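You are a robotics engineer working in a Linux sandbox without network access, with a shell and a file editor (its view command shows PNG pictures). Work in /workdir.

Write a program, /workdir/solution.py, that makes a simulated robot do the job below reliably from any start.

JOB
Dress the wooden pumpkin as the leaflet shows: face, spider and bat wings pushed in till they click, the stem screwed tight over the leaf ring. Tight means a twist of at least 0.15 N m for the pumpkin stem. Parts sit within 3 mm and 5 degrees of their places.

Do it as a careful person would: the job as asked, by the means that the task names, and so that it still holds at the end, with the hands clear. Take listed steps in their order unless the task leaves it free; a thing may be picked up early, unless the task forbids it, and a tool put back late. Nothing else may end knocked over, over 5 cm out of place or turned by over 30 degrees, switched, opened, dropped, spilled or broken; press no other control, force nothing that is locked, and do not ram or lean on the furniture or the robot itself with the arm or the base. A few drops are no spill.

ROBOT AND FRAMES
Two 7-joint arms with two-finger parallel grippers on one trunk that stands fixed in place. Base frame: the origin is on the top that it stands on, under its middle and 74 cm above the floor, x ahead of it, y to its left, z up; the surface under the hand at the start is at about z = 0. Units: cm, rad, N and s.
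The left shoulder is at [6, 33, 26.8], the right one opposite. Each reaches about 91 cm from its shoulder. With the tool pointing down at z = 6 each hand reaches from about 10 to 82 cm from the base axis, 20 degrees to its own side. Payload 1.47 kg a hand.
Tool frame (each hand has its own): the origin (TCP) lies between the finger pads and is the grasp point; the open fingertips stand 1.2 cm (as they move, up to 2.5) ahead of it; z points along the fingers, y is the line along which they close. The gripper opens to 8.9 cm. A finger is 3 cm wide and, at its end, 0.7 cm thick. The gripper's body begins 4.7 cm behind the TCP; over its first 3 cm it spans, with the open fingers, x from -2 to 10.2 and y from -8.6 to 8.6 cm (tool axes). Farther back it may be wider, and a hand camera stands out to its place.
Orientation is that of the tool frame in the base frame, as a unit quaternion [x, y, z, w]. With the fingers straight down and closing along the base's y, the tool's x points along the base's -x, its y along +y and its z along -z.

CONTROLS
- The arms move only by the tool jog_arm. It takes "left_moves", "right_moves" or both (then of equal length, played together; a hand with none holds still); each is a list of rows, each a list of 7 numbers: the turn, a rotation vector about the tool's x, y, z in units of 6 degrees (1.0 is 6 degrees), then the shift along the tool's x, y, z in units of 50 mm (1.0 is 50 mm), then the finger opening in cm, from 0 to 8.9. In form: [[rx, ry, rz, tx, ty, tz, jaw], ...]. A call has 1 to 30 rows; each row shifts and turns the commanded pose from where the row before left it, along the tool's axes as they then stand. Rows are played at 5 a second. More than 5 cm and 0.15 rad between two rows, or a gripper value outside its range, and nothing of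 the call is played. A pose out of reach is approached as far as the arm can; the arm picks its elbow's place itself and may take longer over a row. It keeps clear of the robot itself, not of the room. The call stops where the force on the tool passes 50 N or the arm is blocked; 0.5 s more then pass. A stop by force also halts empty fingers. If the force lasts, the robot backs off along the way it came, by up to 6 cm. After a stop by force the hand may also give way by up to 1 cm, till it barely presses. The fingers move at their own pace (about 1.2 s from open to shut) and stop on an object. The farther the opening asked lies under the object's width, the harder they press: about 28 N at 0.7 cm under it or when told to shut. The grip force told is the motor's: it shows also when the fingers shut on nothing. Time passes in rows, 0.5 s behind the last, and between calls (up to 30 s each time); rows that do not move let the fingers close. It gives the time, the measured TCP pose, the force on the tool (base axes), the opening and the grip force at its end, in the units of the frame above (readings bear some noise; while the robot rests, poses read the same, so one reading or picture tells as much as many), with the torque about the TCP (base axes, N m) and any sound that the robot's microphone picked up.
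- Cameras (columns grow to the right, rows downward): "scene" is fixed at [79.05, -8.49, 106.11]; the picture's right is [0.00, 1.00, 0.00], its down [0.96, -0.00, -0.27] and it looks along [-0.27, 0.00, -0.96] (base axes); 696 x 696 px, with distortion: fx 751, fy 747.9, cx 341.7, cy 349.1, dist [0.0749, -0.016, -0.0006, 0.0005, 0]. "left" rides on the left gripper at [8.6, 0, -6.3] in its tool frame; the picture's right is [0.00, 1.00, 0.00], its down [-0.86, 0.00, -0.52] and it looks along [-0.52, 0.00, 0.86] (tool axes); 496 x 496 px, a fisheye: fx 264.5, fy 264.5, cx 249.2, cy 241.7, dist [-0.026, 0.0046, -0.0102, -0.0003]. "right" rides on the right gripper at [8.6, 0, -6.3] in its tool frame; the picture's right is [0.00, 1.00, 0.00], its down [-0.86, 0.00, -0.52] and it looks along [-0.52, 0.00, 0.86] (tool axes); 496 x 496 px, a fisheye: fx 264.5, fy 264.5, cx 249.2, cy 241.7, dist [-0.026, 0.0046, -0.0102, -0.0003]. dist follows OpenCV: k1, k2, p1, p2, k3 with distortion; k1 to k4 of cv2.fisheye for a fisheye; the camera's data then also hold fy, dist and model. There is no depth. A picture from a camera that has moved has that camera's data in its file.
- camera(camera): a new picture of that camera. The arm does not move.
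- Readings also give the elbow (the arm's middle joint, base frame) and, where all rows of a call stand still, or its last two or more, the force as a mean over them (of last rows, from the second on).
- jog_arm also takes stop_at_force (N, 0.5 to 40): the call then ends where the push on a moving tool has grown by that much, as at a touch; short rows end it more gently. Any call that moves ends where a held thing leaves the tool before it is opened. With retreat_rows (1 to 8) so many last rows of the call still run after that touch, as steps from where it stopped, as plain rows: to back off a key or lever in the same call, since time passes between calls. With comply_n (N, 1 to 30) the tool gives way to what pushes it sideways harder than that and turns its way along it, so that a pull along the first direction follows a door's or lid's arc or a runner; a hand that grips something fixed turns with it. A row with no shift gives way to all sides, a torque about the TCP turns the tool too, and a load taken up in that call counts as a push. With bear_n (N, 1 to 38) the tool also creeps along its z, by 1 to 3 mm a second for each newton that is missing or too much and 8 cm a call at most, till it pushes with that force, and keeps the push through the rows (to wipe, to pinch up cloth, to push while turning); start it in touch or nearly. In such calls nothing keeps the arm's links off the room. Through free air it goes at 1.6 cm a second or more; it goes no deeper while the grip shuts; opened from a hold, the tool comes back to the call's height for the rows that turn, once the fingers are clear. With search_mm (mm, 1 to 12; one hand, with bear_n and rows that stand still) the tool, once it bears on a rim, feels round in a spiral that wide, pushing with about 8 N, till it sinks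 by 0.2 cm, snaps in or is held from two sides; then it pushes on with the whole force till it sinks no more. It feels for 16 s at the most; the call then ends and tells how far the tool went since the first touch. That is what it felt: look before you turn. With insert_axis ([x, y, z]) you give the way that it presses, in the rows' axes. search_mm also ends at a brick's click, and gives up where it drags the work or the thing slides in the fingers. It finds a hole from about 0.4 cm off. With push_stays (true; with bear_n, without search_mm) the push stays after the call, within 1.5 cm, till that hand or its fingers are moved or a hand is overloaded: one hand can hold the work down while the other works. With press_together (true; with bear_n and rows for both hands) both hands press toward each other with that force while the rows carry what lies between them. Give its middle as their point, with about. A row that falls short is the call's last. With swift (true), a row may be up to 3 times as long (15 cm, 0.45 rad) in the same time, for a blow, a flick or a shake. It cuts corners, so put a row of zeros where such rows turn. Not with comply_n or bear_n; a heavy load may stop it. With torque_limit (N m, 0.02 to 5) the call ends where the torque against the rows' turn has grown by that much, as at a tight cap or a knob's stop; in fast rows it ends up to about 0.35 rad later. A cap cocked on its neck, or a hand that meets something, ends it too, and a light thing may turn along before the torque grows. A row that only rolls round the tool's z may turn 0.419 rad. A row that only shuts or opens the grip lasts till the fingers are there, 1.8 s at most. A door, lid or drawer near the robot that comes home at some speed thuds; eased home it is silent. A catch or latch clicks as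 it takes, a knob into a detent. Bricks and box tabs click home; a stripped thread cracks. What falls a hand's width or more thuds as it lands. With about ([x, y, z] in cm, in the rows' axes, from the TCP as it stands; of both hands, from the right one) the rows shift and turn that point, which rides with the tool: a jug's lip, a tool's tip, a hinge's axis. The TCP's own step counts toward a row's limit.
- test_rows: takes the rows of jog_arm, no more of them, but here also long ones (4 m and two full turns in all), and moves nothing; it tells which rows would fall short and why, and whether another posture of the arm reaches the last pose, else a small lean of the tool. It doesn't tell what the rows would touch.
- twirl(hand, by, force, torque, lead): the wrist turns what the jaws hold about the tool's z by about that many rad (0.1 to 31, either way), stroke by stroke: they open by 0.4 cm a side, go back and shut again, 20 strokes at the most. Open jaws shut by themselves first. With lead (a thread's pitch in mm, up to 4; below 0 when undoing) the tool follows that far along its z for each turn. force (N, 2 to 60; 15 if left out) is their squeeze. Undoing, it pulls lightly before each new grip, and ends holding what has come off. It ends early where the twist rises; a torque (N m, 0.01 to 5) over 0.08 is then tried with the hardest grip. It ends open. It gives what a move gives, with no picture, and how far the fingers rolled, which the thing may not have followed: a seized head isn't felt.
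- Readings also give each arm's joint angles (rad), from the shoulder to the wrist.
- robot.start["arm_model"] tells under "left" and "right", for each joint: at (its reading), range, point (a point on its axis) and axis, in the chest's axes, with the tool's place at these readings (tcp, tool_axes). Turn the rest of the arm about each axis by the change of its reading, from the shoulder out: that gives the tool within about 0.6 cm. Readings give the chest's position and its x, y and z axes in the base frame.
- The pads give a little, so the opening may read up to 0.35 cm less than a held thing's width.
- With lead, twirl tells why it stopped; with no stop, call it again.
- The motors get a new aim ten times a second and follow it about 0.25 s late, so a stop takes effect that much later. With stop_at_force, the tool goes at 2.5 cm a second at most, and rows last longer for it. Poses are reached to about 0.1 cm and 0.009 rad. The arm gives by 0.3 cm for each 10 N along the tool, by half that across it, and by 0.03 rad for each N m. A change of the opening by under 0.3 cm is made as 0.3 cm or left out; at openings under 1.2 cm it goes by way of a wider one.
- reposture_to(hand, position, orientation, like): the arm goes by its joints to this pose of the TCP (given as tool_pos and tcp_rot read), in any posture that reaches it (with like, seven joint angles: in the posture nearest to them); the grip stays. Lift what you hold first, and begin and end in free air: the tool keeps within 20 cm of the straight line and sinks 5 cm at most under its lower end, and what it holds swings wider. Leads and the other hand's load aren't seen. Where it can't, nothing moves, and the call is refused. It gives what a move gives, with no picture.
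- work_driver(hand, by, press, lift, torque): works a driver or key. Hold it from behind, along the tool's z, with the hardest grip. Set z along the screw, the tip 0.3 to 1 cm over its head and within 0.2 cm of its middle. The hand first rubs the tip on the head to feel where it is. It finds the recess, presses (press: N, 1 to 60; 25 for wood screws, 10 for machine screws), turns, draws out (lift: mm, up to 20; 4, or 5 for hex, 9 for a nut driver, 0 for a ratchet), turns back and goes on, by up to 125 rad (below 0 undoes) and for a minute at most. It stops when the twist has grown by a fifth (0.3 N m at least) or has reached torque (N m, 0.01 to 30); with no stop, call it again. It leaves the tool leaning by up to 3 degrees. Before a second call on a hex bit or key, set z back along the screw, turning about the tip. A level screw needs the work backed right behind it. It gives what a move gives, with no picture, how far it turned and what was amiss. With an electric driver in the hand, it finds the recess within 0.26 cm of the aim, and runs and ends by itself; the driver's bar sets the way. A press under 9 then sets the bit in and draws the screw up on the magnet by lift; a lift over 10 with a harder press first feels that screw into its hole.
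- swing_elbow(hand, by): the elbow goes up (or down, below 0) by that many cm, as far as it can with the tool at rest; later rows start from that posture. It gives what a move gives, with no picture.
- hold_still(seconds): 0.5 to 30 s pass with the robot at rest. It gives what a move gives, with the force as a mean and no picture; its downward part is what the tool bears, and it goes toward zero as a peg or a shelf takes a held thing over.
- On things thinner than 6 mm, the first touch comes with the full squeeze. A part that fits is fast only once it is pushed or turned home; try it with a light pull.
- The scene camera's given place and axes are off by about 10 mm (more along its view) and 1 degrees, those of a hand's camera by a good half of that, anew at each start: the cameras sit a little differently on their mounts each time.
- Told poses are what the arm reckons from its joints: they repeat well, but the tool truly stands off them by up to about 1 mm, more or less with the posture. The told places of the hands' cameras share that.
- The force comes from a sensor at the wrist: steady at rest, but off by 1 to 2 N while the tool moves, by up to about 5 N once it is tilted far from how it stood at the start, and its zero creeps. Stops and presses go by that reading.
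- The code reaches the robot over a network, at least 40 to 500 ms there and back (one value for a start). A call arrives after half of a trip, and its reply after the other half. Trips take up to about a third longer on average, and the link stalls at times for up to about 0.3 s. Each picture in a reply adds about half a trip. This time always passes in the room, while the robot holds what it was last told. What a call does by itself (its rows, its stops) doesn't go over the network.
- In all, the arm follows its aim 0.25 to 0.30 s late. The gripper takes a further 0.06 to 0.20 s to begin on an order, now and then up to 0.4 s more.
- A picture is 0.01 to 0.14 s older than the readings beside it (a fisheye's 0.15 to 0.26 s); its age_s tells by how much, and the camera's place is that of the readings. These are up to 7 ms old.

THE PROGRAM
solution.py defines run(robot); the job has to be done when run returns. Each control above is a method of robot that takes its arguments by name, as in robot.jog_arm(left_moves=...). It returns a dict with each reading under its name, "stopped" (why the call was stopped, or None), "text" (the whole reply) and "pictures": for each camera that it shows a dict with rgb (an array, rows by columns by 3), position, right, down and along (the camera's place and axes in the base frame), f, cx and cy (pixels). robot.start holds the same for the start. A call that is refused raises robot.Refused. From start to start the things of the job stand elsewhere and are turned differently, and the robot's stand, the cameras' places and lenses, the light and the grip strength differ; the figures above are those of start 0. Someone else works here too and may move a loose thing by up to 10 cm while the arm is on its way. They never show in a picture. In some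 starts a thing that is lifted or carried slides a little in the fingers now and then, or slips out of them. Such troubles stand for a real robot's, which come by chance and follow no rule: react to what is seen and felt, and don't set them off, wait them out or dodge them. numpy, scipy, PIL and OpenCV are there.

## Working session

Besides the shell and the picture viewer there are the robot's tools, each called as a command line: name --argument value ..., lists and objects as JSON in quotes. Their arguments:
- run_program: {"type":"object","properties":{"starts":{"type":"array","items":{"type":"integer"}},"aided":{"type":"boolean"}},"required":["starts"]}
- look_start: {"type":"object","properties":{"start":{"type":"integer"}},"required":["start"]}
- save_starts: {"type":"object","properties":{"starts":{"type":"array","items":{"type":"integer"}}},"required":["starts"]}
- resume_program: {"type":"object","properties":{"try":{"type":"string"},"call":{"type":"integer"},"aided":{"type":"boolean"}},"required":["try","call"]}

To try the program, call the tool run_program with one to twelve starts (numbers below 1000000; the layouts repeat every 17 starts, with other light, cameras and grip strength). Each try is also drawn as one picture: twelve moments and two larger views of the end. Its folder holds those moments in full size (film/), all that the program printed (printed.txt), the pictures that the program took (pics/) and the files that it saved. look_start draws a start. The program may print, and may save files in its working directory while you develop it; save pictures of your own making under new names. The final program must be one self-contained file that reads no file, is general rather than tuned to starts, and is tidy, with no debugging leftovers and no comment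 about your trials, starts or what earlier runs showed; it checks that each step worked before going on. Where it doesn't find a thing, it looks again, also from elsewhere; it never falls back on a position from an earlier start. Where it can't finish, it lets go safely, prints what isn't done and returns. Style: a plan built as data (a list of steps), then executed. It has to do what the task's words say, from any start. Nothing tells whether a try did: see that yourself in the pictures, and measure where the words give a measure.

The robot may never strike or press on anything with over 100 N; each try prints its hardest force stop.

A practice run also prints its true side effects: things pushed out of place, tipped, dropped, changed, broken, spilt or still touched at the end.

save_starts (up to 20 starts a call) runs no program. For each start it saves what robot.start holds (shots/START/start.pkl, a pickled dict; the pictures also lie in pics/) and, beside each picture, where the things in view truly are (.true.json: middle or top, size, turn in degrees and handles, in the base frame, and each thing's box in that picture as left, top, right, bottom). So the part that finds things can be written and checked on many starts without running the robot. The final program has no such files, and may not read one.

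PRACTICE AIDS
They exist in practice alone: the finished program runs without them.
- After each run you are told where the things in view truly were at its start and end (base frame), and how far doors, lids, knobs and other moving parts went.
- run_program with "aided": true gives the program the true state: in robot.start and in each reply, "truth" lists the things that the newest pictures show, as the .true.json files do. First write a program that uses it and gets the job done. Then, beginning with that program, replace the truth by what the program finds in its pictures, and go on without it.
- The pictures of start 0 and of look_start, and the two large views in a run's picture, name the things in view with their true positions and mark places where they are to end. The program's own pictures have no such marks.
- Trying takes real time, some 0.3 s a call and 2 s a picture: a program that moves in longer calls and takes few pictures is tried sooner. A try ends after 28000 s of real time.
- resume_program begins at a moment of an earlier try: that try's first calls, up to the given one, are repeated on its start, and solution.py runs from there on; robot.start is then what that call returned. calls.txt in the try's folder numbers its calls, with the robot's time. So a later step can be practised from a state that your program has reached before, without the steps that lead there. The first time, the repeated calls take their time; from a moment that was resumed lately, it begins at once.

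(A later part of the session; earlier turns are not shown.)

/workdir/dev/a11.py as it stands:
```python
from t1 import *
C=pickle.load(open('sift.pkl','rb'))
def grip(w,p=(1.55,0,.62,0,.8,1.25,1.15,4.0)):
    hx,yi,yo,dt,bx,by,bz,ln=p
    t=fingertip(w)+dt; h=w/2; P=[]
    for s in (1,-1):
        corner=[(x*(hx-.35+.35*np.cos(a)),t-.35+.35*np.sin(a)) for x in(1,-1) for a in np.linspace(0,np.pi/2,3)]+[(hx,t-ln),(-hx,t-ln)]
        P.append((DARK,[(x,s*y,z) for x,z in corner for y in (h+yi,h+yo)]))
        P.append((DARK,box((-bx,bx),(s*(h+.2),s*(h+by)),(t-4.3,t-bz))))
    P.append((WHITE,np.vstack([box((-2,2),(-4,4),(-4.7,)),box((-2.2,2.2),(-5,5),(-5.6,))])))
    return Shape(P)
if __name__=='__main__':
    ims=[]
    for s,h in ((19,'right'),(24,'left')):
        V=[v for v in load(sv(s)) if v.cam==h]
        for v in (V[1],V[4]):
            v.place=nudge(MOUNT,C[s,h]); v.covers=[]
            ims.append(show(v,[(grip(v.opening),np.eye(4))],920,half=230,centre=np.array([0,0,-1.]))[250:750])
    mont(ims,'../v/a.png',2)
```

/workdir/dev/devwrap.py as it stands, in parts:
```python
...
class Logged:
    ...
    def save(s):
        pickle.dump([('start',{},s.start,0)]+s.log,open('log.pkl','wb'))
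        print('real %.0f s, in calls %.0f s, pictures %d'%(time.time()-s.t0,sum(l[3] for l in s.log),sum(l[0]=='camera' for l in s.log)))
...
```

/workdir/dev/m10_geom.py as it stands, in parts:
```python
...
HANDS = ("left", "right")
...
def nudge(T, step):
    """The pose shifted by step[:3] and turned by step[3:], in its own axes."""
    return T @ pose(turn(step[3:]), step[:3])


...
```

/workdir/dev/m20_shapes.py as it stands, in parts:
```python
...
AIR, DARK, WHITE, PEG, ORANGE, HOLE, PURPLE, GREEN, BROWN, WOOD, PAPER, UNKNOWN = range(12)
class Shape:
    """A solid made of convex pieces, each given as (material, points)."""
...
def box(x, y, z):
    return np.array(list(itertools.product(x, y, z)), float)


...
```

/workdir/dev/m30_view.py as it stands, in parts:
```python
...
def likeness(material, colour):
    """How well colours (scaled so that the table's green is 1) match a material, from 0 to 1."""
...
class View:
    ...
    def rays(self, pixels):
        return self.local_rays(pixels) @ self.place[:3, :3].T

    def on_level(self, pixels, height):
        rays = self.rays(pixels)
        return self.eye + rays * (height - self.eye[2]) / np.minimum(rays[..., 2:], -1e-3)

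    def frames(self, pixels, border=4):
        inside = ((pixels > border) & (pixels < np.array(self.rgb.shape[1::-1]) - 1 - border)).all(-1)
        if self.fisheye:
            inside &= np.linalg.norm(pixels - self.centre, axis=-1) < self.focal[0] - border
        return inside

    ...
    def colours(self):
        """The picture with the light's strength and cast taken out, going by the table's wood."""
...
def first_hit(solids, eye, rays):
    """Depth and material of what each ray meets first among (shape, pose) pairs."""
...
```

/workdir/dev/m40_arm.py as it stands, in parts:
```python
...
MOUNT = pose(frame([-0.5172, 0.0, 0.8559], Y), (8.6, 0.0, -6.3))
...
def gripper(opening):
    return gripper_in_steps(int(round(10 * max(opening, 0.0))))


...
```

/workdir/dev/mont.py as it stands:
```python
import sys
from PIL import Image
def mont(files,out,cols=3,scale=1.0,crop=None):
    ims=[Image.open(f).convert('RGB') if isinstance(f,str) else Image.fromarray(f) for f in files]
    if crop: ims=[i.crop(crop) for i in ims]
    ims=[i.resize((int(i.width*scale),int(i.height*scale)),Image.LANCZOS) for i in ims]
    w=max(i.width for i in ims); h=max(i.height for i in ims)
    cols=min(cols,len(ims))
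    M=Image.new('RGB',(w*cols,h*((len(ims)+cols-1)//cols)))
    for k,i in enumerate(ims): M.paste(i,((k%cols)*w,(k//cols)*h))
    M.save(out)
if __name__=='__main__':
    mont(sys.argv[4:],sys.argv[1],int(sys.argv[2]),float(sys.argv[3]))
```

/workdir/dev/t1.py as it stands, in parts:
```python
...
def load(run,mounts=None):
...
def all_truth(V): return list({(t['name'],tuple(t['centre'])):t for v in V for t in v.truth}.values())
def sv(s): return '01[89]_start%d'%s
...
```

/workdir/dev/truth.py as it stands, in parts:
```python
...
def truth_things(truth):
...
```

View /workdir/v/a.png

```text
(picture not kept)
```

```bash
cd /workdir/dev
cat > a12.py <<'E'
from t1 import *
C=pickle.load(open('sift.pkl','rb'))
from a11 import grip
rows=[]
for s in range(17,34):
    V=load(sv(s),{h:nudge(MOUNT,C[s,h]) for h in HANDS}); TH=truth_things(all_truth(V))
    for vi,v in enumerate(V[1:]):
        px=box(np.arange(0,496,3),np.arange(0,496,3),[0])[:,:2]; rays=v.rays(px); n=166
        depth=np.full(len(px),np.inf); lab=np.full(len(px),-1)
        g=v.on_level(px,0); ok=(g[:,0]>32)&(g[:,0]<69)&(abs(g[:,1])<60)&(rays[:,2]<-.1); depth[ok]=np.linalg.norm(g-v.eye,axis=1)[ok]; lab[ok]=WOOD
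        items=[(t.shape,t.pose,t.kind) for t in TH]+[(grip(v.opening),v.tool,'finger')]+[(a,b,'x') for (a,b),h in zip(v.covers,HANDS) if h!=v.cam]+[(Shape([gripper(v.opening).pieces[i] for i in (2,5,6)]),v.tool,'x')]
        for sh,T,k in items:
            d,m=first_hit([(sh,T)],v.eye,rays)
            if 'board' in k: m[:]=12
            if 'bin' in k: m[:]=14
            if k=='finger': m=np.where(m==DARK,13,UNKNOWN)
            lab=np.where(d<depth,m,lab); depth=np.minimum(d,depth)
        L=lab.reshape(n,n); good=((ndimage.maximum_filter(L,3)==L)&(ndimage.minimum_filter(L,3)==L)).ravel()&v.frames(px,12)&(lab>=0)&(lab!=UNKNOWN)&(depth<45)
        good&=~np.isin(lab,(WOOD,12,PAPER,ORANGE,13,14))|(np.random.rand(len(px))<.1)
        p=px[good].astype(int); rows.append(np.c_[np.full(len(p),s),np.full(len(p),vi),lab[good],v.colours[p[:,1],p[:,0]]])
R=np.vstack(rows); np.save('col.npy',R)
E
python a12.py; cat > a13.py <<'E'
from t1 import *
R=np.load('col.npy'); N=dict(enumerate('AIR DARK WHITE PEG ORANGE HOLE PURPLE GREEN BROWN WOOD PAPER UNKNOWN board finger bin'.split()))
ims=[]
for m in np.unique(R[:,2]).astype(int):
    c=R[R[:,2]==m,3:]; r,g,b=(c+.04).T; u,w=np.log(r/g),np.log(b/g)
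    print('%-7s%6d'%(N[m],len(c)),' '.join('%s %.2f'%(N[k][:3],likeness(k,c).mean()) for k in (DARK,WHITE,PEG,ORANGE,HOLE,PURPLE,GREEN,BROWN)),np.percentile(g,[3,50,97]),np.percentile(u,[3,50,97]),np.percentile(w,[3,50,97]))
    two=[]
    for H in (np.histogram2d(-w,u,(130,130),[(-1,2.6),(-.8,1.4)])[0],np.histogram2d(-g,r-b,(130,130),[(-1.6,0),(-.2,1.1)])[0]):
        two.append(cv2.resize((255*np.log1p(H/H.max()*300)/np.log1p(300)).astype(np.uint8),None,fx=1.5,fy=1.5))
    im=cv2.cvtColor(np.hstack(two),cv2.COLOR_GRAY2RGB); cv2.putText(im,N[m],(5,15),0,.5,(255,255,0)); cv2.rectangle(im,(0,0),(194,194),(0,90,90));cv2.rectangle(im,(0,0),(389,194),(90,0,0)); ims.append(im)
mont(ims,'../v/a.png',4)
E
python a13.py
```

```text
DARK     8124 DAR 0.74 WHI 0.08 PEG 0.49 ORA 0.00 HOL 0.99 PUR 0.00 GRE 0.01 BRO 0.30 [0.11 0.2  0.75] [0.02 0.27 0.5 ] [-1.41 -0.58 -0.07]
WHITE    2268 DAR 0.02 WHI 0.89 PEG 0.23 ORA 0.00 HOL 1.00 PUR 0.00 GRE 0.00 BRO 0.00 [0.64 1.35 1.62] [0.06 0.1  0.22] [-0.41 -0.16 -0.09]
PEG       311 DAR 0.00 WHI 0.02 PEG 1.00 ORA 0.00 HOL 0.90 PUR 0.00 GRE 0.00 BRO 0.00 [0.69 0.99 1.35] [0.19 0.25 0.33] [-0.81 -0.49 -0.32]
ORANGE  21193 DAR 0.00 WHI 0.00 PEG 0.01 ORA 0.99 HOL 0.00 PUR 0.00 GRE 0.00 BRO 0.23 [0.41 0.7  0.89] [0.62 0.72 0.79] [-2.55 -1.95 -0.81]
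HOLE      636 DAR 0.51 WHI 0.02 PEG 0.50 ORA 0.13 HOL 0.81 PUR 0.01 GRE 0.06 BRO 0.44 [0.04 0.21 0.73] [-0.19  0.34  0.72] [-1.81 -0.84  0.01]
PURPLE  26534 DAR 0.03 WHI 0.01 PEG 0.00 ORA 0.00 HOL 0.08 PUR 1.00 GRE 0.00 BRO 0.00 [0.15 0.35 0.7 ] [0.38 0.68 1.16] [0.3  0.67 1.12]
GREEN   15087 DAR 0.00 WHI 0.00 PEG 0.00 ORA 0.00 HOL 1.00 PUR 0.00 GRE 1.00 BRO 0.00 [0.59 1.01 1.11] [-0.41 -0.33 -0.22] [-1.96 -1.2  -0.66]
BROWN    6766 DAR 0.00 WHI 0.01 PEG 0.26 ORA 0.95 HOL 0.03 PUR 0.00 GRE 0.00 BRO 0.97 [0.28 0.43 0.6 ] [0.45 0.58 0.68] [-2.01 -1.51 -0.63]
WOOD   160518 DAR 0.00 WHI 0.01 PEG 0.98 ORA 0.05 HOL 0.68 PUR 0.00 GRE 0.00 BRO 0.08 [0.42 0.96 1.23] [0.22 0.3  0.48] [-1.71 -0.65 -0.37]
PAPER   32564 DAR 0.03 WHI 0.66 PEG 0.32 ORA 0.13 HOL 0.82 PUR 0.02 GRE 0.01 BRO 0.12 [0.26 1.11 1.43] [0.07 0.13 0.83] [-1.9  -0.2  -0.09]
board  112998 DAR 0.00 WHI 0.04 PEG 0.99 ORA 0.00 HOL 0.96 PUR 0.00 GRE 0.00 BRO 0.01 [0.65 1.1  1.31] [0.17 0.23 0.32] [-0.83 -0.43 -0.3 ]
finger  17684 DAR 0.52 WHI 0.00 PEG 0.75 ORA 0.01 HOL 0.96 PUR 0.00 GRE 0.00 BRO 0.47 [0.1  0.2  0.36] [0.17 0.33 0.54] [-1.39 -0.93 -0.42]
bin     12127 DAR 0.13 WHI 0.44 PEG 0.34 ORA 0.27 HOL 0.71 PUR 0.00 GRE 0.05 BRO 0.24 [0.18 0.73 1.37] [-0.02  0.07  0.69] [-2.17 -0.46 -0.14]
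```

View /workdir/v/a.png

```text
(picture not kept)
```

```bash
cd /workdir; ls dev; nproc; free -g; cat dev/b.sh; cat dev/m00_head.py dev/m10_geom.py dev/m20_shapes.py
```

```text
a1.py
a10.py
a11.py
a12.py
a13.py
a2.py
a3.py
a4.py
a5.py
a6.py
a7.py
a8.py
a9.py
b.sh
base0.py
c13.pkl
cal0.py
col.npy
devwrap.py
e1.py
e10.py
e11.py
e12.py
e13.py
e14.py
e2.py
e3.py
e4.py
e5.py
e6.py
e7.py
e8.py
e9.py
fake.py
head0.py
k0.py
kin0.py
m00_head.py
m10_geom.py
m20_shapes.py
m25_toy.py
m30_view.py
m40_arm.py
m50_rig.py
mont.py
sift.pkl
t0.py
t1.py
truth.py
view0.py
x9.py
2
               total        used        free      shared  buff/cache   available
Mem:               3           0           3           0           0           3
Swap:              0           0           0
#!/bin/bash
cd /workdir/dev; for f in m[0-9]*.py devwrap.py truth.py "$@"; do cat $f; echo; echo; done > ../solution.py
"""Dress the wooden peg pumpkin as its leaflet shows."""

import collections
import functools
import itertools
import time

import cv2
import numpy as np
from scipy import ndimage
from scipy.sparse.csgraph import dijkstra
from scipy.spatial import ConvexHull, cKDTree
from scipy.spatial.distance import cdist
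from scipy.spatial.transform import Rotation

# ---------------------------------------------------------------- geometry

HANDS = ("left", "right")
X, Y, Z = np.eye(3)


def other(hand):
    return HANDS[hand == "left"]


def side_of(hand):
    return 1.0 if hand == "left" else -1.0


def unit(v):
    v = np.asarray(v, float)
    return v / np.maximum(np.linalg.norm(v, axis=-1, keepdims=True), 1e-12)


def wrap(angle):
    return (angle + np.pi) % (2 * np.pi) - np.pi


def heading(angle):
    return np.array([np.cos(angle), np.sin(angle), 0.0])


def turn(vector):
    return Rotation.from_rotvec(vector).as_matrix()


def turn_vector(R):
    return Rotation.from_matrix(R[..., :3, :3]).as_rotvec()


def pose(R=None, p=(0.0, 0.0, 0.0)):
    T = np.eye(4)
    if R is not None:
        T[:3, :3] = R
    T[:3, 3] = p
    return T


def shift(p):
    return pose(None, p)


def spin(vector):
    return pose(turn(vector))


def inv(T):
    return pose(T[:3, :3].T, -T[:3, :3].T @ T[:3, 3])


def apply(T, points):
    return np.asarray(points, float) @ T[:3, :3].T + T[:3, 3]


def carry(poses, points):
    """The points as placed by each of many poses."""
    poses = np.asarray(poses)
    return points @ np.swapaxes(poses[..., :3, :3], -1, -2) + poses[..., None, :3, 3]


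def frame(z, x):
    """Axes with the given z, and x as near to the given one as can be."""
    z = unit(z)
    x = unit(np.asarray(x, float) - z * np.dot(x, z))
    return np.column_stack([x, np.cross(z, x), z])


def nudge(T, step):
    """The pose shifted by step[:3] and turned by step[3:], in its own axes."""
    return T @ pose(turn(step[3:]), step[:3])


def gap(A, B):
    """Distance and angle between two poses."""
    D = inv(A) @ B
    return np.linalg.norm(D[:3, 3]), np.linalg.norm(turn_vector(D))


def between(A, B, share):
    D = inv(A) @ B
    return A @ pose(turn(turn_vector(D) * share), D[:3, 3] * share)


def yaw_of(T):
    return np.arctan2(T[1, 0], T[0, 0])


def upright(x, y, yaw, z=0.0):
    return pose(turn(Z * yaw), (x, y, z))


def downward(p, yaw):
    """Tool pose with the fingers down and the camera toward the heading yaw."""
    return pose(frame(-Z, heading(yaw)), p)
# ---------------------------------------------------------------- shapes

AIR, DARK, WHITE, PEG, ORANGE, HOLE, PURPLE, GREEN, BROWN, WOOD, PAPER, UNKNOWN = range(12)


class Shape:
    """A solid made of convex pieces, each given as (material, points)."""

    def __init__(self, pieces, spacing=0.14):
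        self.pieces = [(material, np.asarray(points, float)) for material, points in pieces]
        self.materials = np.array([material for material, _ in pieces])
        self.hulls = [ConvexHull(points) for _, points in self.pieces]
        planes = [np.unique(hull.equations.round(7), axis=0) for hull in self.hulls]
        self.planes = np.vstack(planes)
        self.starts = np.cumsum([0] + [len(p) for p in planes[:-1]])
        self.corners = np.vstack([hull.points[hull.vertices] for hull in self.hulls])
        self.middle = (self.corners.min(0) + self.corners.max(0)) / 2
        self.half = self.corners.max(0) - self.middle
        self.radius = np.linalg.norm(self.corners - self.middle, axis=1).max()
        self.spacing = spacing

    def edges(self):
        """Dots along all edges: place, direction, the two faces' normals, material, length."""
        rows = []
        for material, hull in zip(self.materials, self.hulls):
            for face, k in np.argwhere(hull.neighbors > np.arange(len(hull.neighbors))[:, None]):
                n1, n2 = hull.equations[[face, hull.neighbors[face, k]], :3]
                if n1 @ n2 < 0.99999:
                    a, b = hull.points[np.delete(hull.simplices[face], k)]
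                    length = np.linalg.norm(b - a)
                    count = max(1, round(length / self.spacing))
                    rest = [*unit(b - a), *n1, *n2, material, length / count]
                    rows += [[*(a + (b - a) * (i + 0.5) / count), *rest] for i in range(count)]
        rows = np.array(rows)
        return (*np.split(rows[:, :12], 4, axis=1), rows[:, 12].astype(int), rows[:, 13])

    def skin(self):
        """Points spread over the surface."""
        step, points = 2 * self.spacing, []
        for hull in self.hulls:
            for a, b, c in hull.points[hull.simplices]:
                n = int(max(np.linalg.norm([a - b, b - c, c - a], axis=1)) / step * 1.5) + 1
                i, j = np.triu_indices(n + 1)
                points.append(a + np.outer(i, b - a) / n + np.outer(n - j, c - a) / n)
        points = np.vstack([self.edges[0], *points])
        first = np.unique(np.round(points / step), axis=0, return_index=True)[1]
        return np.vstack([np.unique(self.corners, axis=0), points[first]])

    def fences(self):
        """Each piece's faces, with more planes laid against its corners."""
        ways = unit(np.delete(box(*[(-1, 0, 1)] * 3), 13, axis=0))
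        faces = np.split(self.planes, self.starts[1:])
        return np.vstack([np.r_[own, np.c_[ways, -(points @ ways.T).max(0)]]
                          for own, (_, points) in zip(faces, self.pieces)]).T.copy()

    def distance(self, points):
        """A close lower bound of each point's distance from the solid; below zero inside it."""
        starts = self.starts + 26 * np.arange(len(self.starts))
        return np.maximum.reduceat(points @ self.fences[:3] + self.fences[3], starts, axis=-1).min(-1)

    def cast(self, eye, rays):
        """How far each ray goes until it meets the solid, and the material that it meets."""
        depth, material = np.full(len(rays), np.inf), np.full(len(rays), AIR)
        near = np.linalg.norm(np.cross(self.middle - eye, rays), axis=1) < self.radius
        if near.any():
            slope = rays[near] @ self.planes[:, :3].T + 1e-12
            t = -(self.planes[:, :3] @ eye + self.planes[:, 3]) / slope
            enter = np.maximum.reduceat(np.where(slope < 0, t, 0.0), self.starts, axis=1)
            leave = np.minimum.reduceat(np.where(slope > 0, t, np.inf), self.starts, axis=1)
            enter[enter >= leave] = np.inf
            depth[near] = enter.min(1)
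            material[near] = np.where(np.isfinite(depth[near]), self.materials[enter.argmin(1)], AIR)
        return depth, material


def box(x, y, z):
    return np.array(list(itertools.product(x, y, z)), float)


def prism(outline, low, high):
    return np.array([(x, y, z) for x, y in outline for z in (low, high)], float)


def lathe(profile, sides=24, phase=0.0):
    angles = phase + np.arange(sides) * 2 * np.pi / sides
    return np.array([r * heading(a) + z * Z for r, z in profile for a in angles])


def oblong(half_x, half_y):
    return [(x, y) for x in (-half_x, half_x) for y in (-half_y, half_y)]


def disc(radius):
    return lathe([(radius, 0.0)], 20)[:, :2]


def room_round(solids, centres, radii=0.0, enough=3.0):
    """How far balls stay from the table and from (shape, pose) pairs."""
    radii = np.broadcast_to(radii, centres.shape[:-1])
    room = np.minimum(centres[..., 2] - radii, enough)
    for shape, T in solids:
        local = (centres - T[:3, 3]) @ T[:3, :3]
        near = (np.abs(local - shape.middle) - shape.half).max(-1) < radii + enough
        if near.any():
            room[near] = np.minimum(room[near], shape.distance(local[near]) - radii[near])
    return room
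```

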